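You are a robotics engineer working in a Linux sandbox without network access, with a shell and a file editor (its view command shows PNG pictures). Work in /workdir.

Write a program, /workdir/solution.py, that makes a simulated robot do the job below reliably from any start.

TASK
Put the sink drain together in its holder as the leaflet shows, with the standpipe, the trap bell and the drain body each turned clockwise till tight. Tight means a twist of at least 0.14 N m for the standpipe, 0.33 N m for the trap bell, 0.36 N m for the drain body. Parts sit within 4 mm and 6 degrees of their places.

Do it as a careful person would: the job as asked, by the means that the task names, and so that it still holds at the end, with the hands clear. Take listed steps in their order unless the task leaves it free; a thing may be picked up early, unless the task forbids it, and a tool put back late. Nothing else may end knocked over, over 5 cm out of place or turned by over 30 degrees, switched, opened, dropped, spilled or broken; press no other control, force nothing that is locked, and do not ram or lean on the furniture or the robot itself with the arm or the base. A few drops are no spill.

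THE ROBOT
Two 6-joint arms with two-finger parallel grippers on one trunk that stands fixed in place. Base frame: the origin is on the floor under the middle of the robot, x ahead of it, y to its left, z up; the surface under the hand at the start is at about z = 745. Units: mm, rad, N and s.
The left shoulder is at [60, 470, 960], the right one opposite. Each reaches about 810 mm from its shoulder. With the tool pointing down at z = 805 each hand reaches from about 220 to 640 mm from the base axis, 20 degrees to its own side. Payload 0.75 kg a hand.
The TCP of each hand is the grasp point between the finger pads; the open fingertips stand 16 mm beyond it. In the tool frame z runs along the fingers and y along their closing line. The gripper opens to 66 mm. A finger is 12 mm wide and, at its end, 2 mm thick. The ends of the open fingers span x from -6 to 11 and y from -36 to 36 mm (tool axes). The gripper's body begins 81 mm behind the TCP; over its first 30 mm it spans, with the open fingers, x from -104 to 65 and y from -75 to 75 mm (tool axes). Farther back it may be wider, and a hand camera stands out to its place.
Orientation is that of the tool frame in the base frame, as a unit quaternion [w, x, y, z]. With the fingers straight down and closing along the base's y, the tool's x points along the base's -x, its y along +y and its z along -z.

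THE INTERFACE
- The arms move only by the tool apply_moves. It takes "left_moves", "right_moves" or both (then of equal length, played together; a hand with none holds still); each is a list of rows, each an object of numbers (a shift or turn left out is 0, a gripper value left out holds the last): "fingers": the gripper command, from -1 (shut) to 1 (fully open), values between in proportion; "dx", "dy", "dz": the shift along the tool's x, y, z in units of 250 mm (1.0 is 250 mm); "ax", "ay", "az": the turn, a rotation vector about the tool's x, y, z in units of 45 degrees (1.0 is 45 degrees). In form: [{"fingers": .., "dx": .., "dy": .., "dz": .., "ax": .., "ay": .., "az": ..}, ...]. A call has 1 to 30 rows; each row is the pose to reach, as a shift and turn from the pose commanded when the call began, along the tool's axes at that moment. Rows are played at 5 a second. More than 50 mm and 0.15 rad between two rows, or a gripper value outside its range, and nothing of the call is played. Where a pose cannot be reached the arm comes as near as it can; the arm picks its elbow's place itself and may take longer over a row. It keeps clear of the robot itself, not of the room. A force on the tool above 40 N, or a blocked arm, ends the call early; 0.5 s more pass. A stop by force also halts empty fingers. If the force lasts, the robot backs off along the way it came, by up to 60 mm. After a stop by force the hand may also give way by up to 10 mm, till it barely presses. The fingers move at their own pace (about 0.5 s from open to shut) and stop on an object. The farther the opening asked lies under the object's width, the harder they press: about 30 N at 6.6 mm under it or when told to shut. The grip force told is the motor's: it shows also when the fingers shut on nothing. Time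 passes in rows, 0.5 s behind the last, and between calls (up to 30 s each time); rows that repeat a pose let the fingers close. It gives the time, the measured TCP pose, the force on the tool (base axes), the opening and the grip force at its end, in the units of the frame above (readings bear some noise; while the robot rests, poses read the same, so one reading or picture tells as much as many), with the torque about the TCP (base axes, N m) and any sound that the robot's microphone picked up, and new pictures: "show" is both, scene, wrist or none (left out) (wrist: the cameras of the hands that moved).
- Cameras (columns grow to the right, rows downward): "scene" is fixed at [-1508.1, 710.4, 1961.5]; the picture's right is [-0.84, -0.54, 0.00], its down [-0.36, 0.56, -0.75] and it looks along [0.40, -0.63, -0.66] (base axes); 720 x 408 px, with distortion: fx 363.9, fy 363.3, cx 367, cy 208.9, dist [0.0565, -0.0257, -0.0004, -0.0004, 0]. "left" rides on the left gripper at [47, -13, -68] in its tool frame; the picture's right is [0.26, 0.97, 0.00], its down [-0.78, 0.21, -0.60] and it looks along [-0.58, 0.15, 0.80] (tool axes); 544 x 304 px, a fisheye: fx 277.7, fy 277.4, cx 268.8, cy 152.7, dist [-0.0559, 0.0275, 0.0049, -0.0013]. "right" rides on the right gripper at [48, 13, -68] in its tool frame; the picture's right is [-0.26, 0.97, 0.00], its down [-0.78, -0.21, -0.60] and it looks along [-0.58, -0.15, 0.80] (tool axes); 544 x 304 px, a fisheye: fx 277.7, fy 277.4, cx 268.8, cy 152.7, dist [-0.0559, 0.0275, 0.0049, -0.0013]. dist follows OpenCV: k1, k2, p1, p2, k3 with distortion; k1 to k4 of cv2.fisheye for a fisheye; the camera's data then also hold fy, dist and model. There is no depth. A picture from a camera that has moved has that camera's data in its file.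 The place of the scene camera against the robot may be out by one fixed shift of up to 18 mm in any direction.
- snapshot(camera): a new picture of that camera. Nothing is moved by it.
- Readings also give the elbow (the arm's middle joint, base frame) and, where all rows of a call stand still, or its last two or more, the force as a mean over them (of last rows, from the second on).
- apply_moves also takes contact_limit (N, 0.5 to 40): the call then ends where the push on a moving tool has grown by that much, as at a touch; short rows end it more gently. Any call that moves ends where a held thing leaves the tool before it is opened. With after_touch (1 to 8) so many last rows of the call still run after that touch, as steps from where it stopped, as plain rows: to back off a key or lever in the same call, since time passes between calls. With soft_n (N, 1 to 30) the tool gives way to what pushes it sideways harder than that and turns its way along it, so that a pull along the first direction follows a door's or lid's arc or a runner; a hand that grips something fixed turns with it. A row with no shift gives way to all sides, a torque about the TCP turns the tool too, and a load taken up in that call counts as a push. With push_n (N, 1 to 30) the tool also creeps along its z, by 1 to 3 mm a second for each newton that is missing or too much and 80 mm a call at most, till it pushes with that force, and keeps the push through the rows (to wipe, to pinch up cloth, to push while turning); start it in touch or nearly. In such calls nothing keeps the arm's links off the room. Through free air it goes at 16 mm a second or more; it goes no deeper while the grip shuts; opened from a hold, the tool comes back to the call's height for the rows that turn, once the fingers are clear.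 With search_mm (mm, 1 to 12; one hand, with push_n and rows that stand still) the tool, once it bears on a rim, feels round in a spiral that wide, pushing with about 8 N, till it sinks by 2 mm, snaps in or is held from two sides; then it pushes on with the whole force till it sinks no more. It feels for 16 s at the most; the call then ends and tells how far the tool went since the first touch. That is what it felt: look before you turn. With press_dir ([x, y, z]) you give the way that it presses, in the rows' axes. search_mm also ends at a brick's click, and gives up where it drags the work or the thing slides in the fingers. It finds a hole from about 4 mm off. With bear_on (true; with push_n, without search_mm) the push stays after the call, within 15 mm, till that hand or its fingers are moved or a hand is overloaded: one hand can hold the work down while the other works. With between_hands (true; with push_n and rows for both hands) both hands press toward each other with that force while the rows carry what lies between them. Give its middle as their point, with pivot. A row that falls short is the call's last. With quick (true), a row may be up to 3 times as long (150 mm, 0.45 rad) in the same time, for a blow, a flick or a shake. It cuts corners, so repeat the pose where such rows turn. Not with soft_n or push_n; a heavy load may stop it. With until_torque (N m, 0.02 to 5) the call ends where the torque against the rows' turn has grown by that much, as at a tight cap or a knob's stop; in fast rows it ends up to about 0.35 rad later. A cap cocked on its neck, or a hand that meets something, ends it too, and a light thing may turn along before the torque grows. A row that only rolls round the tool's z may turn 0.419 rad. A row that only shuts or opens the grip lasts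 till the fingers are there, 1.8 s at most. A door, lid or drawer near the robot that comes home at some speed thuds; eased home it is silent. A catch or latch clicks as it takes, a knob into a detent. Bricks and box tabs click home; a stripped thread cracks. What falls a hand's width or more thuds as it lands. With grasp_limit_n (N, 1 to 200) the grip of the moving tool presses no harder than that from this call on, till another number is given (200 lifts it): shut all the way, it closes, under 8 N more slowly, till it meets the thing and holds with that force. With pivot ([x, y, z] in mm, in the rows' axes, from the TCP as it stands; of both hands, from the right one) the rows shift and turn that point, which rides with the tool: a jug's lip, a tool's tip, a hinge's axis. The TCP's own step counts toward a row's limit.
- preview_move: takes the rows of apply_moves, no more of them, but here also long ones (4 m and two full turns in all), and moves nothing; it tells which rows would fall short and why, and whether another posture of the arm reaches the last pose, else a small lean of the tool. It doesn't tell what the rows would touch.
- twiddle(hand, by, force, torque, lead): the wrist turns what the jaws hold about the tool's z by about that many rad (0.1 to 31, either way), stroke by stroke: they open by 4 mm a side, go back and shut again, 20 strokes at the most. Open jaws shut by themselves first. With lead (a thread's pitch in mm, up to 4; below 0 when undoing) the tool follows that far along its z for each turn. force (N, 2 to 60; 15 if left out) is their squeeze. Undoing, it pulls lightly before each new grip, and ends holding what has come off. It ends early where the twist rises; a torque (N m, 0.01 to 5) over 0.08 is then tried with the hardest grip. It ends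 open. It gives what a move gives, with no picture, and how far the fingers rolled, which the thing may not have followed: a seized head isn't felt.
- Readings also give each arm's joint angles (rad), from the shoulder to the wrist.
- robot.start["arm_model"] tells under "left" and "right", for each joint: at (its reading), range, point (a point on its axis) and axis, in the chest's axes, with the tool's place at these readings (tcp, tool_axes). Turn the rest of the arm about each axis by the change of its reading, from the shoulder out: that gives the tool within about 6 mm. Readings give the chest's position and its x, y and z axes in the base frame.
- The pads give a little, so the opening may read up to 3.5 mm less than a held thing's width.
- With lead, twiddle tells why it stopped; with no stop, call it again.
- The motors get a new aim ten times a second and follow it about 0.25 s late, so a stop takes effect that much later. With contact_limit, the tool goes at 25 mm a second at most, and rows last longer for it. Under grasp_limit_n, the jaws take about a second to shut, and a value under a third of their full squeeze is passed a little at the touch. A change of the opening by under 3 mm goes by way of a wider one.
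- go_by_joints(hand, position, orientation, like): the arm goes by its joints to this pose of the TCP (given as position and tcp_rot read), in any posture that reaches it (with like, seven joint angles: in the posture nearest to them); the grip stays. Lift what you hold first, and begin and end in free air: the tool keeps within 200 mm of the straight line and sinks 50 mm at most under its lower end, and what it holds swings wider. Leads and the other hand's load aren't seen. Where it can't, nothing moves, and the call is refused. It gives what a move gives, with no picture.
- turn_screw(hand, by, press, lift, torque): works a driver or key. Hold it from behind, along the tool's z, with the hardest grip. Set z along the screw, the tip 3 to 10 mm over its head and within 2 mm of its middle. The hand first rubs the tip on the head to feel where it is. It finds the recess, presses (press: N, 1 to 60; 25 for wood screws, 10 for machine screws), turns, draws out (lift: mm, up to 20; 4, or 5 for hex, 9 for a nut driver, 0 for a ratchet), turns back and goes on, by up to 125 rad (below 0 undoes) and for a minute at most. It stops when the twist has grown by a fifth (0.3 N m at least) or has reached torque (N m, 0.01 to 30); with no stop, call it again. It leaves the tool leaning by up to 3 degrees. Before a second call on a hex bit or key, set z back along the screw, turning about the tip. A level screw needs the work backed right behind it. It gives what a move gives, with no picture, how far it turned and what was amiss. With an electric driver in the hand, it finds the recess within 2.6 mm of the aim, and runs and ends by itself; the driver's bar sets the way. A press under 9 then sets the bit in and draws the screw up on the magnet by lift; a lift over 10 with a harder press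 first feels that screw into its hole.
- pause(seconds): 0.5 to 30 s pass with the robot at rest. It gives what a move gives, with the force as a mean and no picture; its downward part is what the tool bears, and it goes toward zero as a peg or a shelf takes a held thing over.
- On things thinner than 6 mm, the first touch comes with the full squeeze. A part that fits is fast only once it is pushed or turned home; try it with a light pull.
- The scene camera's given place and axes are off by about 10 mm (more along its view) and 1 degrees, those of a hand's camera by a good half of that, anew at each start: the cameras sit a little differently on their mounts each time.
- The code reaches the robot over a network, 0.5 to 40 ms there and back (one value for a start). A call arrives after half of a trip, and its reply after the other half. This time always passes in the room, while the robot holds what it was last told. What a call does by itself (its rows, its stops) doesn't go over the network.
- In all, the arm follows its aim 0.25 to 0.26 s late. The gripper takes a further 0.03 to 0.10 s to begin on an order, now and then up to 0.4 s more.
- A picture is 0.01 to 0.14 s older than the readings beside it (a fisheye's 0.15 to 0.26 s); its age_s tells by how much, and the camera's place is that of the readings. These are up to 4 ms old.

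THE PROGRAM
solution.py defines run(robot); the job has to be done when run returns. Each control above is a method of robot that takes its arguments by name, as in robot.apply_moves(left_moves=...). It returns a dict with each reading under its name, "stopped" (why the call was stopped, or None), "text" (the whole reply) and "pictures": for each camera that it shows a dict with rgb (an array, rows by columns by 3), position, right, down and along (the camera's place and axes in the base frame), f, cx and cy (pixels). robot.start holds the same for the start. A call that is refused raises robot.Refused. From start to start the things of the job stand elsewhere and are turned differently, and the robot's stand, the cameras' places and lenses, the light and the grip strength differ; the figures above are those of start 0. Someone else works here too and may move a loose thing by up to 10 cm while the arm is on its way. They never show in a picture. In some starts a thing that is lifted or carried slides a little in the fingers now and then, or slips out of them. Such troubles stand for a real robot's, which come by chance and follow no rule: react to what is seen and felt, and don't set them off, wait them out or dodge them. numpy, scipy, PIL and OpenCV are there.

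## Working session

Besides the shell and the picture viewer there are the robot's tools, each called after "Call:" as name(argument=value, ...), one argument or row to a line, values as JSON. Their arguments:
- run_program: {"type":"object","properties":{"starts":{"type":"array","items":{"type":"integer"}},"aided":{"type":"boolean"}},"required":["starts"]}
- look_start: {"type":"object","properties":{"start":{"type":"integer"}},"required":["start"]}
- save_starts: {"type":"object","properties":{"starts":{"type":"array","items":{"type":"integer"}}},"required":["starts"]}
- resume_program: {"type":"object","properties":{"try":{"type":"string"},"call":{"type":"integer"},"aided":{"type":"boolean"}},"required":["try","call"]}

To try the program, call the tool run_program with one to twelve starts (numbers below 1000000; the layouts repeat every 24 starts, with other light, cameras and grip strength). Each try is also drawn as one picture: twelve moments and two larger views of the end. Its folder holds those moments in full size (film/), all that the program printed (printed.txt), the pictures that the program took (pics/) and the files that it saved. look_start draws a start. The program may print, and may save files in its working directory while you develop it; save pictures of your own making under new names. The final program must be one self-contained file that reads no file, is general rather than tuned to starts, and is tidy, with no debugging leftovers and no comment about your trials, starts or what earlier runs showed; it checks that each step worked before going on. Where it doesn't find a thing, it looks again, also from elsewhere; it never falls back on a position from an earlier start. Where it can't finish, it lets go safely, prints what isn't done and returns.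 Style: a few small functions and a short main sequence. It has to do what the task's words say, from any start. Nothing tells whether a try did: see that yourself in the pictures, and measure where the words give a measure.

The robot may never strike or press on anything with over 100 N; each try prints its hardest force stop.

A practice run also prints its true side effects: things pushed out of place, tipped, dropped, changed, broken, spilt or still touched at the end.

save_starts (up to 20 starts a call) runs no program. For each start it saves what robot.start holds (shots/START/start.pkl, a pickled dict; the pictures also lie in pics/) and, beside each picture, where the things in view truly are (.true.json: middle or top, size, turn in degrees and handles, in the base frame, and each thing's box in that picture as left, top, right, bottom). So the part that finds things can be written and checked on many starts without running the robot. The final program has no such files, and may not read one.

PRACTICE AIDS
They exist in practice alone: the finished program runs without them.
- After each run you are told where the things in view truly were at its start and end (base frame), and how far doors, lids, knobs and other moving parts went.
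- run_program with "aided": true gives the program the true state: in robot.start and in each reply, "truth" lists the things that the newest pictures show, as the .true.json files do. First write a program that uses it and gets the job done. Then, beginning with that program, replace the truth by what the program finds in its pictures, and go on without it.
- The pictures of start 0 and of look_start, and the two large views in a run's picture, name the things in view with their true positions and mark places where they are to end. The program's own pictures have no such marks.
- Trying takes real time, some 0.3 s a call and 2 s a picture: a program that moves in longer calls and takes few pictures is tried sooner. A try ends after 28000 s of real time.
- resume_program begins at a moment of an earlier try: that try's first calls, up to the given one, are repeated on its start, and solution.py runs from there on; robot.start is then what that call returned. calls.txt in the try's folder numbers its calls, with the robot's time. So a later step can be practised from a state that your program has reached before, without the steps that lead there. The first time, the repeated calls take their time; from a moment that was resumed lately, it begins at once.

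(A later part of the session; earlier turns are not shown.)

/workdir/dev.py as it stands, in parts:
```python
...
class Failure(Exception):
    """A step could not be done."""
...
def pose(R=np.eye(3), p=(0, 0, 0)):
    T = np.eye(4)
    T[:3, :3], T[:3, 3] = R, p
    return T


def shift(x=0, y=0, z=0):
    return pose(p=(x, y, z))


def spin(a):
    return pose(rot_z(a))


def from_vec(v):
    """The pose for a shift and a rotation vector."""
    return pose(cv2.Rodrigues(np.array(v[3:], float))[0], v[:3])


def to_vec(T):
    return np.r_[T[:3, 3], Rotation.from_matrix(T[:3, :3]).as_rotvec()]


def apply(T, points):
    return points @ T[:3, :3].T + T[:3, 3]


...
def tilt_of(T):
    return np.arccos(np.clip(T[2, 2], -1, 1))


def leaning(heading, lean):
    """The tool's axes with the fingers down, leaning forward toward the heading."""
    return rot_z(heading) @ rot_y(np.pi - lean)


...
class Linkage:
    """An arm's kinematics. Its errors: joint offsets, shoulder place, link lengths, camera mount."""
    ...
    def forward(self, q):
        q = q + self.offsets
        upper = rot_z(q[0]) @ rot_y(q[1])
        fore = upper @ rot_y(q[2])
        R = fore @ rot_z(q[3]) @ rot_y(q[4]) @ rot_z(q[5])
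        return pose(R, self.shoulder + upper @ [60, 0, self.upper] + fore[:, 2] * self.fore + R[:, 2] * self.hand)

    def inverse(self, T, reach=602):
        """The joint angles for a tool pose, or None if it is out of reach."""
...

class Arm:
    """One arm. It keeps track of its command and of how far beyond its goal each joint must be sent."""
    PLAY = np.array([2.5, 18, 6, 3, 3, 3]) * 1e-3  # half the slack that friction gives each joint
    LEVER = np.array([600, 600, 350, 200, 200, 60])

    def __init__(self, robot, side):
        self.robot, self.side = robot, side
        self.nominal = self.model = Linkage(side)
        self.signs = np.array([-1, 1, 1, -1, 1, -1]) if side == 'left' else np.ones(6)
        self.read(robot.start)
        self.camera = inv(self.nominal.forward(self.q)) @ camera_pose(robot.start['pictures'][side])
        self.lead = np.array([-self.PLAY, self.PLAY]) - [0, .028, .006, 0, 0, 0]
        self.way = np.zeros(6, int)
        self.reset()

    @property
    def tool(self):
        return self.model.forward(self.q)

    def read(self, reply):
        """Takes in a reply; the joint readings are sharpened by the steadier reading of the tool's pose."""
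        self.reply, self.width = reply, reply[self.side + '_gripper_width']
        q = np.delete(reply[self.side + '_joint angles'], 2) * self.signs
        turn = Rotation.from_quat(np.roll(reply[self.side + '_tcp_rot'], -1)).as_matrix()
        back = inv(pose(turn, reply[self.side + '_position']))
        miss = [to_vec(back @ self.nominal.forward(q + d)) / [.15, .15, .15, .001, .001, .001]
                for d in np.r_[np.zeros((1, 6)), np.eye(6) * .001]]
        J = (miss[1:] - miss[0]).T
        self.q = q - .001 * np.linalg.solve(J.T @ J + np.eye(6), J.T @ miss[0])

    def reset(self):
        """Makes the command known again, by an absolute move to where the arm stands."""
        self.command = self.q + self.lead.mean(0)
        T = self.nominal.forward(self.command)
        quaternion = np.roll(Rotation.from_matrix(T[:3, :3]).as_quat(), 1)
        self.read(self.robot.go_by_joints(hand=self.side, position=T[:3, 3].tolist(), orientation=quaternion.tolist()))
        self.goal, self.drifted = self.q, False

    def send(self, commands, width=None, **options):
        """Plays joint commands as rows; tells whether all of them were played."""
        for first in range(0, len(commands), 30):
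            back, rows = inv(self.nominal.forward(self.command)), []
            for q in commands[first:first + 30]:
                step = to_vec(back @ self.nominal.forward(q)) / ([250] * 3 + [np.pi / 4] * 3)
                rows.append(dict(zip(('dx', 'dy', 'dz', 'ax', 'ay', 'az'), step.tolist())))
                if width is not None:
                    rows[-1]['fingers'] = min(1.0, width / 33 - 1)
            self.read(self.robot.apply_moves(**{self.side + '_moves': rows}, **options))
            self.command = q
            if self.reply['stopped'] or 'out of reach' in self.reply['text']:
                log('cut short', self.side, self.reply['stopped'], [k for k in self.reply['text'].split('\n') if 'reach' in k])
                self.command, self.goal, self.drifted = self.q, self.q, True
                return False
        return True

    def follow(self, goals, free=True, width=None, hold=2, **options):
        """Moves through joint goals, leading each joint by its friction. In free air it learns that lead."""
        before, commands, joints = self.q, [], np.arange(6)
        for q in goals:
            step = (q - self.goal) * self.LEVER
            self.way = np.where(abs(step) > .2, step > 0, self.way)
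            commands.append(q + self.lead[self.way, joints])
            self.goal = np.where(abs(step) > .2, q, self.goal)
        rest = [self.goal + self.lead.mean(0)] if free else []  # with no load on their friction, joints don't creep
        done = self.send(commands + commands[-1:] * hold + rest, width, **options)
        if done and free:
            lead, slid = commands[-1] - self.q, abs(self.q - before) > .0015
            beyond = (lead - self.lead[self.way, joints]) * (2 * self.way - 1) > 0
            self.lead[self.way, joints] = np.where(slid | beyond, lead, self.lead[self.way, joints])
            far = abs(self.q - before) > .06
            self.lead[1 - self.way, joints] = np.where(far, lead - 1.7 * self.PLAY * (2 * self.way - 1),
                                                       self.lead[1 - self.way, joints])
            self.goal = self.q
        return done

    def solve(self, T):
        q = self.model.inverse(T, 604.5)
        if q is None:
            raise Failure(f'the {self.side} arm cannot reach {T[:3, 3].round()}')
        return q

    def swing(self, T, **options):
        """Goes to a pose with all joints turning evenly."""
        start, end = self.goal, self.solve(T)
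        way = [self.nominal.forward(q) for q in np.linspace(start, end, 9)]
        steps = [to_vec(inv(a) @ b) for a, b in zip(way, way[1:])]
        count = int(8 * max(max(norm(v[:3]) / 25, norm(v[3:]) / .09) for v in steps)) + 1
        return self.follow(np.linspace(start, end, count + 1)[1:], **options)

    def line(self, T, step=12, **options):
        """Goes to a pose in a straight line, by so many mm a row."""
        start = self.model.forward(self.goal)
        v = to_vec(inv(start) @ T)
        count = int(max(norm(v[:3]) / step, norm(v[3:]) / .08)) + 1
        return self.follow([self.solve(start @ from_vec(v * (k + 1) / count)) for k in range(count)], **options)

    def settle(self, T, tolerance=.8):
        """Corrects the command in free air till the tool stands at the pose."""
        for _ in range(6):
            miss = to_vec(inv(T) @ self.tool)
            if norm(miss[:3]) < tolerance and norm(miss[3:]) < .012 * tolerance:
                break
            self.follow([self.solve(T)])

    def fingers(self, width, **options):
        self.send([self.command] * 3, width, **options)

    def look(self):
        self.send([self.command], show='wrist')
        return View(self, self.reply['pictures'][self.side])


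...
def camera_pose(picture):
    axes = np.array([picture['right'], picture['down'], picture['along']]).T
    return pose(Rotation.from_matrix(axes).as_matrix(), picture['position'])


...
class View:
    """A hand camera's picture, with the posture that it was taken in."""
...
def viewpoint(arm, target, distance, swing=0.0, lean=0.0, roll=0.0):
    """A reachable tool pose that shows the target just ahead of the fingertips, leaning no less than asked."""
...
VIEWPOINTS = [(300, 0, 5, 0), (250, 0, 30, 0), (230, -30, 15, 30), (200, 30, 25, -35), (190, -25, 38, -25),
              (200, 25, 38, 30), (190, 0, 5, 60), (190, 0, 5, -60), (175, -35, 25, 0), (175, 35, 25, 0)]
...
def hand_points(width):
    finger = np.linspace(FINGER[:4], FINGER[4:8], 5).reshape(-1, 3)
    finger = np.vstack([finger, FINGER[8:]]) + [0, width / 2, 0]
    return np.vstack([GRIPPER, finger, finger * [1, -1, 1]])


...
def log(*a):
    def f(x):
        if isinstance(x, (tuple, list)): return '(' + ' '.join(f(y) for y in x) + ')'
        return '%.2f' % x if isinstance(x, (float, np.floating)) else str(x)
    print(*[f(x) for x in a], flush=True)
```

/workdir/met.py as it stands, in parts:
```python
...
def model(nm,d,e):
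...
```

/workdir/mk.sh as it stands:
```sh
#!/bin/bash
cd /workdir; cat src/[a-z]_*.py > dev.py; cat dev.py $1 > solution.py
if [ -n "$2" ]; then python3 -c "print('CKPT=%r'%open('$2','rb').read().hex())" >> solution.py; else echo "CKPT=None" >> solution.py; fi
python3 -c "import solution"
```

```bash
cd /workdir; for r in 016 020 021 022; do echo == $r; sed -n '/^def run/,/^CKPT/p' runs/${r}_start0/solution.py | grep -v ^CKPT; cut -c1-240 runs/${r}_start0/printed.txt | head -36; done
```

```text
== 016
def run(robot):
    robot=Counting(robot)
    arms,things,ex=restore(robot);holder=things[0];part=things[3];arm=arms[0];goal=ex['goal']
    arm.fingers(66);arm.line(shift(z=40)@arm.tool);arm.reset()
    axis=goal[:3,3]
    part.grip=(0,50,9,6,30)
    G=grasp_pose(part,axis-[0,0,2],rad(3),rad(30),0)
    arm.swing(shift(z=25)@G,width=30);arm.settle(shift(z=25)@G);v=arm.look();show('fin',v,[(part,goal@shift(z=-2))])
    arm.line(G,6);arm.settle(G);arm.fingers(0);log(arm.width,tr(arm,'trap bell'))
    checkpoint('fin',arms,things,goal=goal)
    arm.line(shift(z=-3)@arm.tool,free=False)
    for k in range(12):
        arm.follow([arm.solve(shift(*axis) @ spin(-rad(a)) @ shift(*-axis)@arm.model.forward(arm.goal)) for a in (2,4)],free=False,hold=3)
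        log(4*k+4,twist(arm,axis),arm.width,arm.reply['left_ft_force'],np.degrees(to_vec(arm.tool@inv(G))[3:]),apply(arm.tool@inv(G),axis)-axis,tr(arm,'trap bell','trap cup'))
4.80 ((bell (440.00 -10.00 826.00) -176.00 0 797.00))
4 (0.45 -0.25) 5.00 (12.50 -21.20 -0.40) [-1.5   0.08 -2.06] [0.67 0.17 3.5 ] (( cup (440.00 -23.00 790.00) -91.00 0 757.00) (bell (440.00 -9.00 826.00) -177.00 0 797.00))
8 (0.64 -0.41) 5.90 (11.50 -20.90 -0.30) [-1.92  0.33 -5.33] [ 0.56 -0.24  3.53] (( cup (440.00 -23.00 790.00) -91.00 0 757.00) (bell (440.00 -9.00 826.00) -177.00 0 797.00))
12 (0.71 -0.47) 6.50 (9.90 -19.30 -0.40) [-1.97  0.42 -9.1 ] [ 0.28 -0.15  3.68] (( cup (440.00 -23.00 790.00) -91.00 1 757.00) (bell (440.00 -9.00 826.00) -177.00 1 797.00))
16 (0.60 -0.52) 7.70 (6.70 -11.70 -1.40) [ -2.06   0.33 -12.91] [ 0.   -0.2   3.74] (( cup (440.00 -23.00 791.00) -91.00 1 757.00) (bell (440.00 -9.00 826.00) -177.00 1 797.00))
20 (0.92 -0.62) 9.20 (9.50 -18.00 0.50) [ -2.15   0.51 -16.61] [-0.28  0.04  3.63] (( cup (440.00 -23.00 791.00) -92.00 1 757.00) (bell (440.00 -9.00 827.00) -177.00 1 797.00))
24 (1.01 -0.67) 10.40 (11.10 -18.20 0.10) [ -2.42   0.58 -20.28] [-0.12 -0.14  3.87] (( cup (440.00 -23.00 791.00) -92.00 1 756.00) (bell (440.00 -9.00 827.00) -178.00 1 797.00))
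28 (1.07 -0.77) 11.70 (11.30 -18.50 0.30) [ -2.63   0.67 -23.99] [-0.22 -0.05  3.97] (( cup (440.00 -23.00 791.00) -92.00 1 756.00) (bell (440.00 -9.00 827.00) -178.00 1 797.00))
32 (1.16 -0.88) 13.30 (11.00 -17.50 0.50) [ -3.09   0.86 -27.46] [-0.14 -0.12  4.18] (( cup (440.00 -23.00 791.00) -92.00 2 756.00) (bell (440.00 -8.00 827.00) -178.00 2 797.00))
36 (1.24 -1.03) 14.90 (6.80 -11.80 -1.00) [ -3.48   0.86 -30.87] [ 0.07 -0.13  4.48] (( cup (440.00 -23.00 792.00) -92.00 2 756.00) (bell (440.00 -8.00 827.00) -178.00 2 797.00))
40 (1.48 -1.20) 16.40 (11.40 -17.60 0.50) [ -3.5    1.12 -33.98] [0.22 0.28 4.67] (( cup (440.00 -23.00 792.00) -92.00 2 756.00) (bell (440.00 -8.00 827.00) -178.00 2 797.00))
44 (1.65 -1.39) 18.50 (11.90 -17.50 0.40) [ -4.17   1.38 -37.28] [0.18 0.08 4.85] (( cup (440.00 -23.00 792.00) -92.00 2 756.00) (bell (440.00 -8.00 828.00) -178.00 2 797.00))
48 (1.68 -1.44) 20.50 (9.10 -12.40 -1.40) [ -4.46   1.33 -41.16] [0.68 0.17 5.25] (( cup (440.00 -23.00 792.00) -92.00 2 756.00) (bell (440.00 -7.00 828.00) -178.00 2 797.00))
== 020
def run(robot):
    robot=Counting(robot)
    arms,things,ex=restore(robot);holder=things[0];arm=arms[ex['arm']];held=ex['held'];goal=ex['goal']@shift(z=-9)
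    part=things[5];axis=goal[:3,3]
    arm.line(shift(z=-5)@goal@inv(held),4,free=False)
    G=goal@inv(held);h=bearing(arm,axis)
    for k in range(2):
        orbit(arm,axis,rad(-18),2,free=False);report(arm,axis,G,'drain body')
    hi,lo=span(arm,part,axis,rad(30),1);log(np.degrees([hi,lo]))
    for k in range(4):
        arm.fingers(30);log(tr(arm,'drain body'))
        arm.goal=arm.q
        G=grasp_pose(part,axis,hi,rad(30),1)
        arm.line(shift(z=3)@grasp_pose(part,axis,yaw_of(arm.tool)+np.pi,rad(30),1))
        orbit(arm,axis,wrap(yaw_of(G)-yaw_of(arm.tool)));arm.settle(G);log(tr(arm,'drain body'));arm.fingers(0)
        log('stroke',k,robot.n,tr(arm,'drain body'))
        checkpoint('body',arms,things,goal=goal,arm=1)
        arm.line(shift(z=-3)@arm.tool,free=False)
        for j in range(6):
            orbit(arm,axis,(lo-hi)/6,2,free=False);report(arm,axis,G,'drain body')
            if abs(twist(arm,axis)[1])>.5 or arm.width>13: return
  -18 [ 0.6   1.49 -1.39] [ 0.42 -0.18  0.3 ] (1.08 -0.06) (-11.80 -17.00 1.60) 11.60 ((body (440.00 -9.00 861.00) 1.00 0 814.00))
  -36 [ 0.79  1.53 -1.72] [0.37 0.15 0.6 ] (0.97 -0.01) (-13.10 -21.80 0.10) 11.60 ((body (440.00 -9.00 861.00) -17.00 0 813.00))
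[148.7   8.7]
((body (440.00 -9.00 861.00) -17.00 0 814.00))
((body (440.00 -9.00 861.00) -17.00 0 814.00))
stroke 0 456 ((body (440.00 -10.00 861.00) -17.00 0 813.00))
  -23 [1.85 0.77 0.45] [ 0.57 -0.35  0.13] (0.17 -0.03) (16.60 12.70 -1.50) 11.20 ((body (440.00 -11.00 861.00) -40.00 0 813.00))
  -46 [1.97 0.14 0.49] [ 0.6  -0.42  0.47] (-0.10 -0.10) (9.20 7.30 -3.80) 11.30 ((body (440.00 -11.00 861.00) -63.00 0 813.00))
  -70 [ 1.98 -0.43  0.07] [ 0.48 -0.06  0.17] (-0.64 -0.01) (12.60 12.60 -2.70) 11.30 ((body (440.00 -11.00 861.00) -87.00 0 813.00))
  -93 [ 1.87 -0.51 -0.65] [0.08 0.15 0.42] (0.87 -0.09) (-6.70 -12.70 0.90) 11.30 ((body (441.00 -10.00 860.00) -110.00 0 813.00))
  -116 [ 1.44 -1.2  -0.86] [ 0.16 -0.2   0.42] (0.95 -0.00) (-8.50 -15.10 -0.20) 11.30 ((body (440.00 -10.00 860.00) -133.00 0 812.00))
  -140 [ 0.64 -1.55 -1.61] [-0.23 -0.24  0.31] (0.42 -0.12) (-3.50 -9.20 1.30) 11.30 ((body (441.00 -10.00 860.00) -157.00 0 812.00))
((body (441.00 -10.00 860.00) -157.00 0 812.00))
cut short right None (right hand out of reach, approached as far as the arm can: row 1 (row 1: the arm would meet the other arm; short by 4.0 mm and 0.0 rad))
((body (441.00 -10.00 860.00) -157.00 0 812.00))
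stroke 1 483 ((body (439.00 -11.00 860.00) -156.00 0 812.00))
  -23 [ 7.4  -4.06 -4.  ] [ 1.2 -1.3  1.6] (1.14 -0.58) (18.00 7.80 3.00) 12.40 ((body (441.00 -10.00 860.00) -169.00 0 812.00))
== 021
def run(robot):
    robot=Counting(robot)
    arms,things,ex=restore(robot);holder=things[0];arm=arms[1];goal=ex['goal']
    part=things[5];axis=goal[:3,3]
    park(arms[0])
    arm.fingers(30);arm.line(shift(z=30)@arm.tool);arm.reset()
    G=grasp_pose(part,axis-[0,0,2],rad(100),rad(30),1)
    arm.swing(shift(z=30)@G);arm.settle(shift(z=30)@G);arm.line(G);arm.settle(G);arm.fingers(0)
    arm.line(shift(z=-3)@arm.tool,free=False)
    for j in range(10):
        orbit(arm,axis,rad(-3),2,free=False,hold=3);report(arm,axis,G,'drain body','trap cup')
    arm.fingers(30);report(arm,axis,G,'drain body','trap cup')
    arm.line(shift(z=30)@arm.tool);part.pose=goal@shift(z=-2);park(arm)
    checkpoint('bodied',arms,things)
    part=things[6];part.seat=115
    arm,held,goal=bring(arms,part,things,65)
    checkpoint('basketup',arms,things,held=held,goal=goal,arm=arms.index(arm))
    arm.line(shift(z=50)@goal@inv(held),8);arm.settle(shift(z=50)@goal@inv(held))
    lower(arm,held,goal,30,-10,'strainer basket')
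    arm.fingers(22);log(tr(arm,'strainer basket'))
    arm.line(shift(z=40)@arm.tool);show('in',arm.look(),[]);part.pose=goal;park(arm)
    checkpoint('basketed',arms,things)
Traceback (most recent call last):
  File "solution.py", line 821, in run
    arm.swing(shift(z=30)@G);arm.settle(shift(z=30)@G);arm.line(G);arm.settle(G);arm.fingers(0)
                             ~~~~~~~~~~^^^^^^^^^^^^^^^
  File "solution.py", line 212, in settle
    self.follow([self.solve(T)])
    ~~~~~~~~~~~^^^^^^^^^^^^^^^^^
  File "solution.py", line 174, in follow
    done = self.send(commands + commands[-1:] * hold + rest, width, **options)
  File "solution.py", line 157, in send
    self.read(self.robot.apply_moves(**{self.side + '_moves': rows}, **options))
              ~~~~~~~~~~~~~~~~~~~~~~^^^^^^^^^^^^^^^^^^^^^^^^^^^^^^^^^^^^^^^^^^^
  File "solution.py", line 687, in g
    o = f(**kw)
Refused: row 1 steps farther than a row can; nothing moved
== 022
def run(robot):
    robot=Counting(robot)
    arms,things,ex=restore(robot);holder=things[0];arm=arms[1];goal=ex['goal']
    part=things[5];axis=goal[:3,3]
    park(arms[0])
    arm.line(shift(z=-3)@arm.tool,free=False)
    orbit(arm,axis,rad(-130),2,free=False)
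    arm.fingers(30);arm.line(shift(z=20)@arm.tool)
    G=grasp_pose(part,axis-[0,0,2],rad(100),rad(30),1)
    orbit(arm,axis,rad(80));arm.settle(shift(z=20)@G);arm.line(G);arm.settle(G);arm.fingers(0)
    log(arm.lead)
    arm.line(shift(z=-3)@arm.tool,free=False)
    orbit(arm,axis,rad(-6),2,free=False)
    for j in range(12):
        orbit(arm,axis,rad(-3),2,free=False,hold=3);report(arm,axis,G,'drain body','trap cup')
    arm.fingers(30);report(arm,axis,G,'drain body','trap cup')
    arm.line(shift(z=30)@arm.tool);part.pose=goal@shift(z=-2);park(arm)
    checkpoint('bodied',arms,things)
    part=things[6];part.seat=115
    arm,held,goal=bring(arms,part,things,65)
    checkpoint('basketup',arms,things,held=held,goal=goal,arm=arms.index(arm))
    arm.line(shift(z=50)@goal@inv(held),8);arm.settle(shift(z=50)@goal@inv(held))
    lower(arm,held,goal,30,-10,'strainer basket')
    arm.fingers(22);log(tr(arm,'strainer basket'))
    arm.line(shift(z=40)@arm.tool);show('in',arm.look(),[]);part.pose=goal;park(arm)
    checkpoint('basketed',arms,things)
[[-0.   -0.04 -0.01 -0.   -0.   -0.  ]
 [ 0.   -0.   -0.    0.01 -0.01  0.  ]]
  -9 [0.9  0.38 0.07] [0.01 0.04 0.09] (-0.33 -0.00) (11.40 8.40 1.30) 12.70 (( cup (440.00 -23.00 791.00) -89.00 1 757.00) (body (440.00 -8.00 860.00) -153.00 1 812.00))
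  -12 [ 0.72  0.55 -0.01] [-0.08  0.09  0.14] (-0.40 0.03) (10.20 8.50 1.30) 12.70 (( cup (440.00 -23.00 791.00) -89.00 1 757.00) (body (440.00 -8.00 860.00) -156.00 1 812.00))
  -15 [0.75 0.46 0.11] [-0.2   0.01  0.15] (-0.41 0.01) (9.90 8.70 1.30) 12.70 (( cup (440.00 -23.00 791.00) -89.00 1 757.00) (body (440.00 -8.00 860.00) -159.00 1 812.00))
  -18 [ 0.66  0.11 -0.12] [-0.02 -0.    0.2 ] (-0.46 -0.00) (10.60 9.20 0.90) 12.70 (( cup (440.00 -23.00 790.00) -90.00 0 757.00) (body (440.00 -8.00 860.00) -162.00 0 812.00))
  -21 [ 1.03  0.03 -0.2 ] [0.1  0.02 0.39] (-0.47 -0.01) (8.60 9.50 2.00) 12.60 (( cup (440.00 -23.00 790.00) -91.00 0 757.00) (body (440.00 -8.00 860.00) -164.00 0 812.00))
  -24 [ 0.72 -0.43 -0.05] [-0.15 -0.34  0.77] (1.04 -0.15) (-9.20 -13.20 3.90) 12.60 (( cup (440.00 -23.00 791.00) -91.00 1 757.00) (body (440.00 -8.00 860.00) -166.00 1 812.00))
  -27 [1.63 1.05 1.1 ] [ 0.22 -0.26  0.88] (1.02 -0.18) (-8.00 -12.40 5.80) 12.80 (( cup (440.00 -23.00 792.00) -91.00 2 756.00) (body (441.00 -6.00 861.00) -167.00 2 811.00))
  -30 [1.6  0.76 1.62] [ 0.17 -0.38  0.87] (1.10 -0.17) (-10.30 -15.00 4.40) 12.70 (( cup (440.00 -22.00 793.00) -91.00 3 756.00) (body (441.00 -5.00 861.00) -167.00 3 810.00))
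  -33 [1.9  2.   2.43] [ 0.36 -0.52  1.37] (1.23 -0.33) (-8.90 -13.70 4.10) 12.80 (( cup (440.00 -22.00 794.00) -92.00 4 756.00) (body (441.00 -4.00 862.00) -168.00 4 810.00))
  -36 [2.07 2.35 3.26] [ 0.37 -0.88  1.94] (1.48 -0.49) (-9.60 -14.30 6.10) 13.30 (( cup (440.00 -22.00 795.00) -92.00 5 756.00) (body (442.00 -2.00 863.00) -169.00 5 809.00))
  -39 [2.34 3.1  3.74] [ 0.54 -1.3   2.39] (1.53 -0.62) (-9.60 -12.60 7.00) 13.30 (( cup (440.00 -22.00 795.00) -93.00 6 756.00) (body (442.00 -1.00 863.00) -170.00 6 809.00))
  -42 [2.21 3.65 4.22] [ 0.79 -1.03  2.21] (1.36 -0.60) (-6.70 -10.40 7.10) 14.10 (( cup (440.00 -21.00 796.00) -93.00 6 755.00) (body (442.00 0.00 864.00) -171.00 6 808.00))
  -42 [-0.47  3.57 -2.98] [0.31 0.06 0.44] (0.52 0.00) (-6.30 -7.30 0.80) 30.10 (( cup (440.00 -24.00 790.00) -89.00 0 757.00) (body (440.00 -10.00 859.00) -167.00 0 812.00))
strainer basket right [61.   89.96 25.  ] 0
 seen 1.00 82 [ 1.26  0.38 -0.14 -0.01 -0.03  0.  ]
 at [-0.01 -0.4  -0.27 -0.04 -0.02 -0.09]
 shut 1.90 29.70 [-1.46 -0.12 -0.56 -0.11 -0.41 -0.02]
 held 1.90 0.76 37 [ 0.88  0.72 -0.57  0.83  0.11  0.  ]
 held 1.90 0.78 37 [-0.1  -0.01  0.14 -0.02  0.19  0.  ]
 down 26 [ 0.82  1.77 27.68  0.35  0.35  0.09] (2.90 2.60 4.50) ((sket (442.00 -11.00 906.00) -90.00 0 887.00))
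 down 22 [ 0.76  1.93 23.68  0.37  0.34  0.06] (1.90 1.40 4.10) ((sket (442.00 -11.00 902.00) -90.00 0 883.00))
 down 18 [ 0.73  1.73 19.28  0.32  0.34  0.14] (3.50 2.60 4.80) ((sket (442.00 -11.00 897.00) -90.00 0 879.00))
 down 14 [ 0.56  1.88 15.01  0.36  0.34  0.16] (2.10 1.20 3.80) ((sket (442.00 -10.00 893.00) -90.00 0 874.00))
 down 10 [ 0.93  0.99 10.33  0.04  0.1  -0.06] (-8.50 -7.40 -0.10) ((sket (441.00 -11.00 888.00) -90.00 1 869.00))
 down 6 [ 0.71  1.03  7.73 -0.02  0.01 -0.21] (0.60 0.60 4.20) ((sket (441.00 -11.00 886.00) -91.00 1 867.00))
 down 2 [ 0.7   1.14  3.53  0.05  0.01 -0.35] (2.60 2.00 4.00) ((sket (441.00 -11.00 882.00) -91.00 1 863.00))
 down -2 [ 1.04  1.16 -0.18  0.05 -0.08 -0.31] (3.20 2.80 4.50) ((sket (441.00 -11.00 878.00) -91.00 1 859.00))
 down -6 [ 0.12  1.52 -0.97  0.16  0.24 -0.26] (2.80 1.20 8.20) ((sket (441.00 -10.00 877.00) -90.00 0 859.00))
 down -10 [-0.85  1.85 -1.3   0.23  0.51 -0.38] (4.00 0.70 11.80) ((sket (442.00 -9.00 877.00) -91.00 0 859.00))
((sket (442.00 -9.00 877.00) -91.00 0 859.00))
```

```bash
cd /workdir; for r in 010 011 015; do echo == $r; sed -n '/^def run/,/^CKPT/p' runs/${r}_start0/solution.py | grep -v ^CKPT; cut -c1-200 runs/${r}_start0/printed.txt | tail -42; done
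```

```text
== 010
def run(robot):
    robot=Counting(robot)
    arms,things,ex=restore(robot);holder=things[0];part=things[2];arm=arms[1];goal=ex['goal'];held=ex['held']
    axis=goal[:3,3]
    log(tr(arm,'standpipe','trap cup'))
    stroke2(arm,axis,50,'standpipe',25)
    for k in range(5):
        arm.fingers(46)
        h=bearing(arm,axis)
        G=grasp_pose(part,axis-[0,0,1],h+rad(60),rad(30),0)
        arm.swing(G);arm.settle(G);log(tr(arm,'standpipe'));arm.fingers(0)
        log('stroke',k,robot.n,tr(arm,'standpipe'))
        arm.line(shift(z=-2)@arm.tool,free=False)
        stroke2(arm,axis,120,'standpipe',30,2)
        checkpoint('pipe',arms,things,held=held,goal=goal)
    log(arm.reply['text'])
   30.00 [-0.45  0.46 -0.37] [0.22 0.34 0.62] (0.13 -0.03) (9.70 5.60 3.00) 30.50 ((pipe (440.00 -9.00 814.00) -63.00 0 792.00))
   60.00 [-0.66  0.81 -0.46] [-0.02  0.27  0.22] (0.01 0.00) (3.90 2.30 -0.80) 30.50 ((pipe (440.00 -9.00 814.00) -94.00 0 792.00))
   90.00 [-0.58  1.17 -0.51] [0.29 0.17 0.17] (0.11 -0.03) (-6.80 -12.90 3.80) 30.50 ((pipe (440.00 -9.00 814.00) -124.00 0 792.00))
   120.00 [-0.51  1.26 -0.51] [0.44 0.16 0.63] (0.15 -0.05) (-7.70 -15.30 3.00) 30.50 ((pipe (441.00 -9.00 814.00) -153.00 1 792.00))
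((pipe (439.00 -10.00 814.00) -151.00 0 792.00))
stroke 2 160 ((pipe (439.00 -10.00 814.00) -151.00 0 792.00))
   30.00 [0.35 0.46 0.08] [0.1  0.2  0.14] (0.10 -0.02) (12.00 9.90 -0.30) 31.60 ((pipe (440.00 -9.00 813.00) 179.00 0 791.00))
   60.00 [ 0.52  0.16 -0.12] [-0.01  0.08 -0.23] (0.05 0.02) (9.40 10.50 -0.90) 31.60 ((pipe (440.00 -9.00 813.00) 149.00 0 791.00))
   90.00 [-0.53 -0.99 -0.41] [ 0.2  -0.05 -0.08] (0.13 0.02) (-6.70 -11.90 3.30) 31.60 ((pipe (439.00 -10.00 813.00) 120.00 0 791.00))
   120.00 [-0.01 -0.46 -0.48] [ 0.31 -0.2   0.11] (0.17 -0.05) (-7.50 -14.30 3.70) 31.60 ((pipe (441.00 -9.00 813.00) 90.00 0 791.00))
((pipe (439.00 -10.00 813.00) 93.00 0 791.00))
stroke 3 178 ((pipe (440.00 -10.00 813.00) 92.00 0 791.00))
   30.00 [ 0.12  0.6  -0.05] [-0.1   0.25 -0.16] (-0.02 -0.04) (5.90 5.00 -0.40) 31.70 ((pipe (440.00 -9.00 813.00) 62.00 0 791.00))
   60.00 [-0.36  0.53 -0.47] [-0.06  0.45 -0.09] (0.02 0.00) (9.50 9.40 0.70) 31.70 ((pipe (440.00 -9.00 813.00) 32.00 0 791.00))
   90.00 [-0.02  0.02 -0.59] [ 0.19  0.07 -0.46] (0.12 0.04) (-7.70 -11.60 2.20) 31.70 ((pipe (440.00 -10.00 812.00) 2.00 0 790.00))
   120.00 [-0.11  0.04 -0.84] [ 0.34 -0.04  0.16] (0.22 -0.11) (-9.30 -16.80 3.80) 31.70 ((pipe (440.00 -10.00 812.00) -27.00 0 790.00))
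((pipe (439.00 -10.00 812.00) -25.00 0 790.00))
stroke 4 198 ((pipe (441.00 -9.00 812.00) -28.00 0 790.00))
   30.00 [-0.3   1.   -0.16] [-0.22  0.35  0.13] (0.13 0.01) (8.30 6.40 5.10) 30.60 ((pipe (440.00 -9.00 812.00) -59.00 0 790.00))
   60.00 [-0.23  1.24 -0.35] [-0.02  0.22 -0.3 ] (0.02 0.14) (7.40 7.30 2.80) 30.60 ((pipe (440.00 -9.00 812.00) -90.00 0 790.00))
   90.00 [-0.04  0.42 -0.46] [0.23 0.13 0.3 ] (0.10 -0.00) (-7.10 -12.20 2.90) 30.60 ((pipe (440.00 -10.00 812.00) -119.00 0 790.00))
   120.00 [ 0.39  0.52 -0.73] [0.29 0.06 0.28] (0.12 -0.01) (-8.30 -16.70 3.20) 30.60 ((pipe (441.00 -10.00 812.00) -149.00 0 790.00))
t: 358.1
left_position: [342.5, 372.2, 1009.1]
left_tcp_rot: [0.023, 0.17, 0.985, 0.009]
left_ft_force: [0.4, 0.2, 0.1]
left_moment: [-0.01, 0.0, -0.02]
left_gripper_width: 21.8
left_grip_force: 0.1
left_joint angles: [0.351, -0.208, 0.0, 1.972, -0.028, 1.339, 0.016]
left_elbow: [55.6, 468.5, 1266.8]
right_position: [441.8, -14.4, 832.4]
right_tcp_rot: [0.245, 0.106, 0.964, -0.009]
right_ft_force: [-8.3, -16.7, 3.2]
right_moment: [0.24, 0.04, 0.15]
right_gripper_width: 30.6
right_grip_force: 29.8
right_joint angles: [1.021, 0.871, 0.0, 1.038, -0.517, 1.084, 1.45]
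right_elbow: [200.2, -242.0, 1109.5]
right joints allow a turn about the tool's z of: [1.571, -4.363]
chest position: [-0.1, 0.0, 960.0]
chest axes: [[1.0, 0.0, 0.0], [0.0, 1.0, 0.0], [0.0, 0.0, 1.0]]
== 011
def run(robot):
    robot=Counting(robot)
    arms,things,ex=restore(robot);holder=things[0];part=things[2];arm=arms[1];goal=ex['goal'];held=ex['held']
    axis=goal[:3,3]
    for k in range(8):
        arm.fingers(46)
        h=bearing(arm,axis)
        G=grasp_pose(part,axis-[0,0,3+k*.5],h+rad(60),rad(30),0)
        arm.swing(G);arm.settle(G);arm.fingers(0)
        log('stroke',k,robot.n,tr(arm,'standpipe'))
        arm.line(shift(z=-2)@arm.tool,free=False)
        stroke2(arm,axis,120,'standpipe',30,2)
        checkpoint('pipe',arms,things,held=held,goal=goal)
stroke 0 217 ((pipe (439.00 -10.00 812.00) -146.00 0 790.00))
   30.00 [0.11 0.55 0.06] [0.18 0.3  0.34] (0.15 -0.10) (11.60 8.50 -0.40) 30.70 ((pipe (440.00 -9.00 811.00) -175.00 0 789.00))
   60.00 [0.12 0.71 0.22] [0.07 0.44 0.28] (0.06 -0.09) (9.90 10.00 -0.60) 30.70 ((pipe (440.00 -9.00 812.00) 155.00 0 789.00))
   90.00 [-0.86 -0.25  0.37] [0.51 0.45 0.66] (0.12 -0.09) (-7.70 -12.70 3.40) 30.70 ((pipe (440.00 -10.00 812.00) 126.00 1 789.00))
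   120.00 [-0.27  0.45 -0.15] [0.53 0.52 0.64] (0.13 -0.13) (-9.50 -17.60 4.30) 30.70 ((pipe (440.00 -9.00 811.00) 96.00 1 789.00))
stroke 1 233 ((pipe (440.00 -10.00 811.00) 98.00 0 789.00))
   30.00 [-0.4   0.13 -0.11] [-0.08  0.14 -0.29] (0.14 0.08) (10.10 6.70 3.80) 31.70 ((pipe (440.00 -9.00 811.00) 68.00 0 789.00))
   60.00 [-0.71  0.74 -0.26] [0.33 0.42 0.3 ] (0.04 -0.03) (7.70 5.70 2.10) 31.70 ((pipe (440.00 -9.00 811.00) 39.00 0 789.00))
   90.00 [-1.99 -0.44 -0.47] [0.21 0.54 0.28] (0.14 -0.01) (-7.30 -11.90 4.60) 31.70 ((pipe (439.00 -10.00 810.00) 9.00 0 788.00))
   120.00 [-1.81  0.25 -0.28] [0.25 0.89 0.37] (0.23 -0.04) (-9.70 -16.50 5.20) 31.70 ((pipe (439.00 -10.00 810.00) -21.00 0 788.00))
stroke 2 252 ((pipe (440.00 -10.00 810.00) -19.00 0 788.00))
   30.00 [-0.38  0.32  0.07] [-0.22 -0.03  0.36] (0.14 0.00) (10.20 8.30 0.00) 31.70 ((pipe (440.00 -9.00 810.00) -49.00 0 788.00))
   60.00 [-1.09  0.9  -0.37] [-0.06  0.31  0.67] (0.04 -0.06) (8.00 7.90 -0.10) 31.70 ((pipe (440.00 -9.00 810.00) -79.00 0 788.00))
   90.00 [-1.72 -0.29 -0.09] [0.19 0.58 0.5 ] (0.18 -0.13) (-6.10 -12.80 1.50) 31.70 ((pipe (439.00 -11.00 810.00) -109.00 0 788.00))
   120.00 [-1.43  0.13 -0.33] [0.17 0.5  0.54] (0.17 0.01) (-10.20 -18.10 4.60) 31.70 ((pipe (440.00 -10.00 810.00) -139.00 0 788.00))
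stroke 3 268 ((pipe (440.00 -10.00 810.00) -138.00 0 788.00))
   30.00 [ 0.    0.75 -0.17] [ 0.22  0.24 -0.2 ] (0.13 0.01) (9.10 7.20 4.20) 30.50 ((pipe (441.00 -9.00 809.00) -169.00 0 787.00))
   60.00 [-0.07  0.97 -0.08] [ 0.41 -0.05 -0.09] (0.09 -0.07) (3.50 3.00 2.20) 30.40 ((pipe (440.00 -9.00 809.00) 161.00 0 787.00))
   90.00 [ 0.21  0.26 -0.23] [ 0.33 -0.05  0.95] (0.51 -0.23) (-5.90 -11.90 3.30) 30.40 ((pipe (441.00 -10.00 809.00) 132.00 0 787.00))
   120.00 [ 0.29  0.45 -1.11] [0.58 0.22 0.62] (0.33 -0.14) (-7.90 -16.90 3.10) 30.50 ((pipe (441.00 -10.00 809.00) 132.00 0 787.00))
stroke 4 285 ((pipe (440.00 -9.00 809.00) 135.00 0 787.00))
   30.00 [ 1.23  4.36 -1.66] [ 0.1  -1.26  1.19] (0.30 -0.29) (14.40 14.10 2.20) 31.00 ((pipe (441.00 -10.00 809.00) 132.00 0 787.00))
   60.00 [4.9  6.8  2.94] [ 0.36 -1.65  1.71] (0.39 -0.39) (16.70 18.90 1.00) 27.10 ((pipe (438.00 -13.00 813.00) 133.00 5 789.00))
cut short right stopped in row 8 (right hand): the held thing left the tool; the commanded pose is now the measured one ()
   90.00 [13.    4.45 17.08] [ 2.06 -1.84  0.13] (0.01 -0.02) (-1.20 -2.60 2.00) 0.00 ((pipe (432.00 -15.00 818.00) 133.00 13 792.00))
stroke 5 303 ((pipe (441.00 -10.00 809.00) 134.00 0 787.00))
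   30.00 [0.23 4.1  0.48] [ 0.47 -0.36  0.55] (0.15 -0.09) (12.70 13.60 -2.80) 30.40 ((pipe (440.00 -11.00 810.00) 133.00 1 787.00))
   60.00 [3.68 6.33 6.17] [ 0.96 -1.01  0.47] (0.12 -0.13) (11.30 14.40 -3.00) 27.10 ((pipe (437.00 -14.00 814.00) 133.00 7 791.00))
   90.00 [11.05  3.13 11.95] [ 1.73 -1.55  0.02] (0.04 0.04) (2.70 -3.90 6.90) 16.20 ((pipe (434.00 -14.00 817.00) 133.00 11 792.00))
cut short right stopped in row 6 (right hand): the held thing left the tool; the commanded pose is now the measured one ()
   120.00 [15.76  1.03 13.2 ] [ 1.25 -1.85 13.47] (0.09 -0.09) (-1.80 -3.50 -0.80) 0.10 ((pipe (433.00 -15.00 817.00) 133.00 12 792.00))
stroke 6 317 ((pipe (440.00 -11.00 809.00) 135.00 0 787.00))
   30.00 [1.26 3.21 0.97] [ 0.21 -1.    1.08] (0.33 -0.26) (13.70 13.00 -2.00) 30.90 ((pipe (440.00 -11.00 810.00) 132.00 1 788.00))
   60.00 [3.81 5.7  6.3 ] [ 0.92 -1.37  1.72] (0.29 -0.38) (17.60 18.20 -1.60) 27.30 ((pipe (437.00 -14.00 814.00) 133.00 7 791.00))
cut short right stopped in row 8 (right hand): the held thing left the tool; the commanded pose is now the measured one ()
   90.00 [13.56  4.4  17.43] [ 2.42 -1.73 -0.06] (-0.07 0.02) (-0.40 -0.10 0.60) 0.00 ((pipe (433.00 -15.00 818.00) 133.00 12 792.00))
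stroke 7 331 ((pipe (440.00 -10.00 809.00) 134.00 0 787.00))
   30.00 [-0.13  4.29  1.24] [ 0.3  -0.21  0.67] (0.13 -0.13) (12.90 14.20 -2.70) 30.50 ((pipe (440.00 -12.00 810.00) 133.00 1 788.00))
   60.00 [4.04 7.49 6.95] [ 1.21 -0.97  0.75] (0.13 -0.21) (13.70 15.50 -2.80) 26.70 ((pipe (437.00 -14.00 815.00) 133.00 7 791.00))
cut short right stopped in row 8 (right hand): the held thing left the tool; the commanded pose is now the measured one ()
   90.00 [10.81  5.97 17.75] [ 2.49 -0.91  0.42] (-0.07 -0.04) (2.60 2.10 -0.30) 0.00 ((pipe (429.00 -15.00 820.00) 133.00 17 793.00))
== 015
def run(robot):
    robot=Counting(robot)
    arms,things,ex=restore(robot);holder=things[0];part=things[3];arm=arms[ex['arm']];goal=ex['goal']@shift(z=4)@spin(rad(45));held=ex['held']
    arm.swing(shift(z=40)@goal@inv(held))
    arm.line(shift(z=9)@goal@inv(held),8);arm.settle(shift(z=9)@goal@inv(held))
    lower(arm,held,goal,7,-5,'trap bell')
    axis=goal[:3,3]
    h=bearing(arm,axis)
    for k in range(6):
        ok=turn(arm,axis,rad(18),2,until_torque=.4);log(tr(arm,'trap bell'))
        if not ok: break
    for k in range(3):
        arm.fingers(66);log(tr(arm,'trap bell'))
        G=grasp_pose(part,axis-[0,0,1],h+rad(60),rad(30),0)
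        arm.swing(G);arm.settle(G);log(tr(arm,'trap bell'));arm.fingers(0)
        log('stroke',k,robot.n,tr(arm,'trap bell'))
        arm.line(shift(z=-4)@arm.tool,free=False)
        ok=turn(arm,axis,rad(120 if ok else 25),2,until_torque=[.4,.6,.9][k]);log(tr(arm,'trap bell','trap cup'))
 down 3 [-0.69  0.89  3.23  0.25  0.01 -0.14] (2.30 -4.60 3.90) ((bell (441.00 -9.00 831.00) -41.00 2 801.00))
 down -1 [-0.46 -0.27  0.38  0.06 -0.04 -0.27] (1.10 -5.50 7.10) ((bell (440.00 -10.00 828.00) -41.00 1 799.00))
 down -5 [ 0.76  0.21  0.05  0.02 -0.43 -0.08] (3.80 -8.70 10.80) ((bell (441.00 -10.00 828.00) -41.00 0 799.00))
  turned True [-0.28  0.34 -0.28] [ -0.16   0.18 -17.74] (0.12 -0.04) (8.70 -14.70 1.70) 56.90
((bell (441.00 -10.00 828.00) -59.00 0 799.00))
  turned True [-0.06  0.07 -0.48] [  0.02  -0.14 -17.36] (0.08 -0.10) (8.50 -12.90 2.50) 56.90
((bell (441.00 -11.00 827.00) -76.00 0 798.00))
  turned True [ 0.26 -0.56 -0.01] [  0.43   0.01 -18.25] (0.07 -0.08) (-14.50 16.00 2.90) 56.90
((bell (441.00 -11.00 828.00) -94.00 1 798.00))
  turned True [ 0.44 -0.31  0.23] [ -0.27  -0.04 -17.79] (0.24 -0.17) (-13.70 15.50 3.10) 56.90
((bell (441.00 -12.00 827.00) -112.00 1 798.00))
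  turned True [ 0.4   0.43 -0.72] [  0.01   0.23 -17.36] (0.49 -0.41) (-15.80 15.30 3.30) 56.90
((bell (441.00 -11.00 827.00) -129.00 1 797.00))
  turned True [-0.31 -0.8  -1.15] [ -0.03   0.16 -17.66] (0.55 -0.44) (-19.70 17.70 1.30) 55.70
((bell (441.00 -10.00 826.00) -132.00 0 797.00))
((bell (441.00 -10.00 826.00) -131.00 0 797.00))
cut short left stopped in row 21 (left hand): the arm was blocked (hand on something outside); the commanded pose is now the measured one ()
Traceback (most recent call last):
  File "solution.py", line 812, in run
    arm.swing(G);arm.settle(G);log(tr(arm,'trap bell'));arm.fingers(0)
                 ~~~~~~~~~~^^^
  File "solution.py", line 212, in settle
    self.follow([self.solve(T)])
    ~~~~~~~~~~~^^^^^^^^^^^^^^^^^
  File "solution.py", line 174, in follow
    done = self.send(commands + commands[-1:] * hold + rest, width, **options)
  File "solution.py", line 157, in send
    self.read(self.robot.apply_moves(**{self.side + '_moves': rows}, **options))
              ~~~~~~~~~~~~~~~~~~~~~~^^^^^^^^^^^^^^^^^^^^^^^^^^^^^^^^^^^^^^^^^^^
  File "solution.py", line 687, in g
    o = f(**kw)
Refused: row 1 steps farther than a row can; nothing moved
```

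```bash
cd /workdir; python3 - <<'E'
s=open('src/a_core.py').read()
a=s.index('class Arm:')
s=s[:a]+'''class Arm:
    """One arm. It keeps track of its command and of how far beyond its goal each joint must be sent."""
    PLAY = np.array([2.5, 18, 6, 3, 3, 3]) * 1e-3  # half the slack that friction gives each joint
    SAG = np.array([0, 28, 6, 0, 0, 0]) * 1e-3
    LEVER = np.array([600, 600, 350, 200, 200, 60])

    def __init__(self, robot, side):
        self.robot, self.side = robot, side
        self.nominal = self.model = Linkage(side)
        self.signs = np.array([-1, 1, 1, -1, 1, -1]) if side == 'left' else np.ones(6)
        self.read(robot.start)
        self.camera = inv(self.nominal.forward(self.q)) @ camera_pose(robot.start['pictures'][side])
        self.lead = np.array([-self.PLAY, self.PLAY]) - self.SAG
        self.way = np.zeros(6, int)
        self.reset()

    @property
    def tool(self):
        return self.model.forward(self.q)

    @property
    def aim(self):
        return self.model.forward(self.goal)

    def read(self, reply):
        """Takes in a reply; the joint readings are sharpened by the steadier reading of the tool's pose."""
        self.width, self.moment = reply[self.side + '_gripper_width'], np.array(reply[self.side + '_moment'])
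        self.reply = reply
        q = np.delete(reply[self.side + '_joint angles'], 2) * self.signs
        turn = Rotation.from_quat(np.roll(reply[self.side + '_tcp_rot'], -1)).as_matrix()
        back = inv(pose(turn, reply[self.side + '_position']))
        miss = [to_vec(back @ self.nominal.forward(q + d)) / [.15, .15, .15, .001, .001, .001]
                for d in np.r_[np.zeros((1, 6)), np.eye(6) * .001]]
        J = (miss[1:] - miss[0]).T
        self.q = q - .001 * np.linalg.solve(J.T @ J + np.eye(6), J.T @ miss[0])

    def reset(self):
        """Makes the command known again, by an absolute move to where the arm stands."""
        self.command = self.q + self.lead.mean(0)
        T = self.nominal.forward(self.command)
        self.read(self.robot.go_by_joints(
            hand=self.side, position=T[:3, 3].tolist(), like=np.insert(self.command * self.signs, 2, 0).tolist(),
            orientation=np.roll(Rotation.from_matrix(T[:3, :3]).as_quat(), 1).tolist()))
        self.goal, self.drifted = self.q, False

    def spaced(self, commands):
        """The commands, with more between them where a step would be too fast."""
        for a, b in zip([self.command, *commands], commands):
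            way = [self.nominal.forward(q) for q in np.linspace(a, b, 2 + int(abs(b - a).max() / .15))]
            steps = [to_vec(inv(S) @ T) for S, T in zip(way, way[1:])]
            count = 1 + int(len(steps) * max(max(norm(v[:3]) / 30, norm(v[3:]) / .11) for v in steps))
            yield from np.linspace(a, b, count + 1)[1:]

    def send(self, commands, width=None, **options):
        """Plays joint commands as rows; tells whether all of them were played."""
        commands = list(self.spaced(commands))
        for first in range(0, len(commands), 30):
            back, rows = inv(self.nominal.forward(self.command)), []
            for q in commands[first:first + 30]:
                step = to_vec(back @ self.nominal.forward(q)) / ([250] * 3 + [np.pi / 4] * 3)
                rows.append(dict(zip(('dx', 'dy', 'dz', 'ax', 'ay', 'az'), step.tolist())))
                if width is not None:
                    rows[-1]['fingers'] = min(1.0, width / 33 - 1)
            self.read(self.robot.apply_moves(**{self.side + '_moves': rows}, **options))
            self.command = q
            if self.reply['stopped'] or 'out of reach' in self.reply['text']:
                log('cut short', self.side, self.reply['stopped'], [k for k in self.reply['text'].split('\\n') if 'reach' in k])
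                self.command, self.goal, self.drifted = self.q, self.q, True
                return False
        return True

    def follow(self, goals, free=True, width=None, hold=2, **options):
        """Moves through joint goals, leading each joint by its friction. In free air it learns that lead."""
        before, commands = self.q, []
        for q in goals:
            step = (q - self.goal) * self.LEVER
            self.way = np.where(abs(step) > .2, step > 0, self.way)
            commands.append(q + self.lead[self.way, range(6)])
            self.goal = np.where(abs(step) > .2, q, self.goal)
        rest = [self.goal + self.lead.mean(0)] if free else []  # with no load on their friction, joints don't creep
        done = self.send(commands + commands[-1:] * hold + rest, width, **options)
        if done and free:
            self.learn(commands[-1] - self.q, abs(self.q - before))
            self.goal = self.q
        return done

    def learn(self, lead, moved):
        """Notes how far the command led each joint at the end of a move."""
        sign, now, back = 2 * self.way - 1, (self.way, range(6)), (1 - self.way, range(6))
        self.lead[now] = np.where((moved > .0015) | ((lead - self.lead[now]) * sign > 0), lead, self.lead[now])
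        self.lead[back] = np.where(moved > .06, lead - 1.7 * self.PLAY * sign, self.lead[back])
        self.lead = np.clip(self.lead, -self.SAG - 2 * self.PLAY - .008, -self.SAG + 2 * self.PLAY + .008)

    def solve(self, T):
        q = self.model.inverse(T, 604.5)
        if q is None:
            raise Failure(f'the {self.side} arm cannot reach {T[:3, 3].round()}')
        return q

    def swing(self, T, **options):
        """Goes to a pose with all joints turning evenly."""
        return self.follow([self.solve(T)], **options)

    def line(self, T, step=12, **options):
        """Goes to a pose in a straight line, by so many mm a row."""
        start = self.aim
        v = to_vec(inv(start) @ T)
        count = int(max(norm(v[:3]) / step, norm(v[3:]) / .08)) + 1
        return self.follow([self.solve(start @ from_vec(v * (k + 1) / count)) for k in range(count)], **options)

    def orbit(self, centre, angle, sink=0.0, **options):
        """Turns the hand about the vertical through a point, sinking on the way."""
        start, parts = self.aim, np.linspace(0, 1, int(abs(angle) / .08) + 2)[1:]
        way = [shift(*centre) @ spin(angle * f) @ shift(*-centre) @ shift(z=-sink * f) @ start for f in parts]
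        return self.follow([self.solve(T) for T in way], **options)

    def settle(self, T, tolerance=.8):
        """Corrects the command in free air till the tool stands at the pose."""
        for _ in range(6):
            miss = to_vec(inv(T) @ self.tool)
            if norm(miss[:3]) < tolerance and norm(miss[3:]) < .012 * tolerance:
                break
            self.swing(T)

    def fingers(self, width, **options):
        self.send([self.command] * 3, width, **options)

    def look(self):
        self.send([self.command], show='wrist')
        return View(self, self.reply['pictures'][self.side])

'''
open('src/a_core.py','w').write(s)
E
./mk.sh /dev/null; cat > t.py <<'E'
from dev import *
L=Linkage('left')
for lean in (-10,-5,0):
  for x in (270,290,310):
    print(lean,x,[ (lambda q: None if q is None else q[[1,2,4]])(L.inverse(pose(leaning(0,rad(lean)),[x,y,1070]),595)) for y in (380,220,60)])
print(L.inverse(pose(leaning(0,0),[330,470,1000])))
# calibration view heights
class A: pass
for H in ([440,-10],[540,90],[540,-110],[440,90]):
  a=A();a.model=L
  out=[]
  for d,*ang in VIEWPOINTS:
    T=viewpoint(a,np.r_[H,765.],d,*rad(ang))
    out.append(None if T is None else (int(apply(T,hand_points(66))[:,2].min()),int(np.degrees(np.pi-tilt_of(T)))))
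  print(H,out)
E
python3 t.py
```

```text
-10 270 [array([-0.33,  1.89,  1.75]), array([-0.03,  1.59,  1.71]), array([0.45, 0.91, 1.87])]
-10 290 [array([-0.26,  1.83,  1.74]), array([0.01, 1.53, 1.72]), array([0.5 , 0.82, 1.91])]
-10 310 [array([-0.2 ,  1.77,  1.74]), array([0.06, 1.47, 1.74]), array([0.57, 0.71, 1.96])]
-5 270 [array([-0.38,  1.92,  1.68]), array([-0.07,  1.63,  1.65]), array([0.41, 0.97, 1.81])]
-5 290 [array([-0.32,  1.87,  1.67]), array([-0.03,  1.57,  1.66]), array([0.46, 0.89, 1.84])]
-5 310 [array([-0.26,  1.81,  1.67]), array([0.02, 1.52, 1.67]), array([0.51, 0.8 , 1.88])]
0 270 [array([-0.43,  1.96,  1.61]), array([-0.11,  1.66,  1.59]), array([0.37, 1.02, 1.75])]
0 290 [array([-0.37,  1.91,  1.6 ]), array([-0.07,  1.62,  1.59]), array([0.42, 0.96, 1.77])]
0 310 [array([-0.31,  1.86,  1.59]), array([-0.02,  1.56,  1.6 ]), array([0.46, 0.88, 1.8 ])]
[ 0.   -0.27  2.06  0.    1.35  0.  ]
[440, -10] [(934, 4), (843, 29), (858, 15), (820, 24), (792, 38), (796, 38), (842, 4), (842, 4), (809, 24), (809, 24)]
[540, 90] [(934, 4), (843, 29), (858, 15), (820, 24), (792, 38), (796, 38), (842, 4), (842, 4), (809, 24), (809, 24)]
[540, -110] [(911, 15), (843, 29), (817, 35), (793, 40), (792, 38), (796, 38), (808, 29), (808, 29), (783, 45), (783, 45)]
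[440, 90] [(934, 4), (854, 24), (858, 15), (820, 24), (792, 38), (796, 38), (842, 4), (842, 4), (809, 24), (809, 24)]
```

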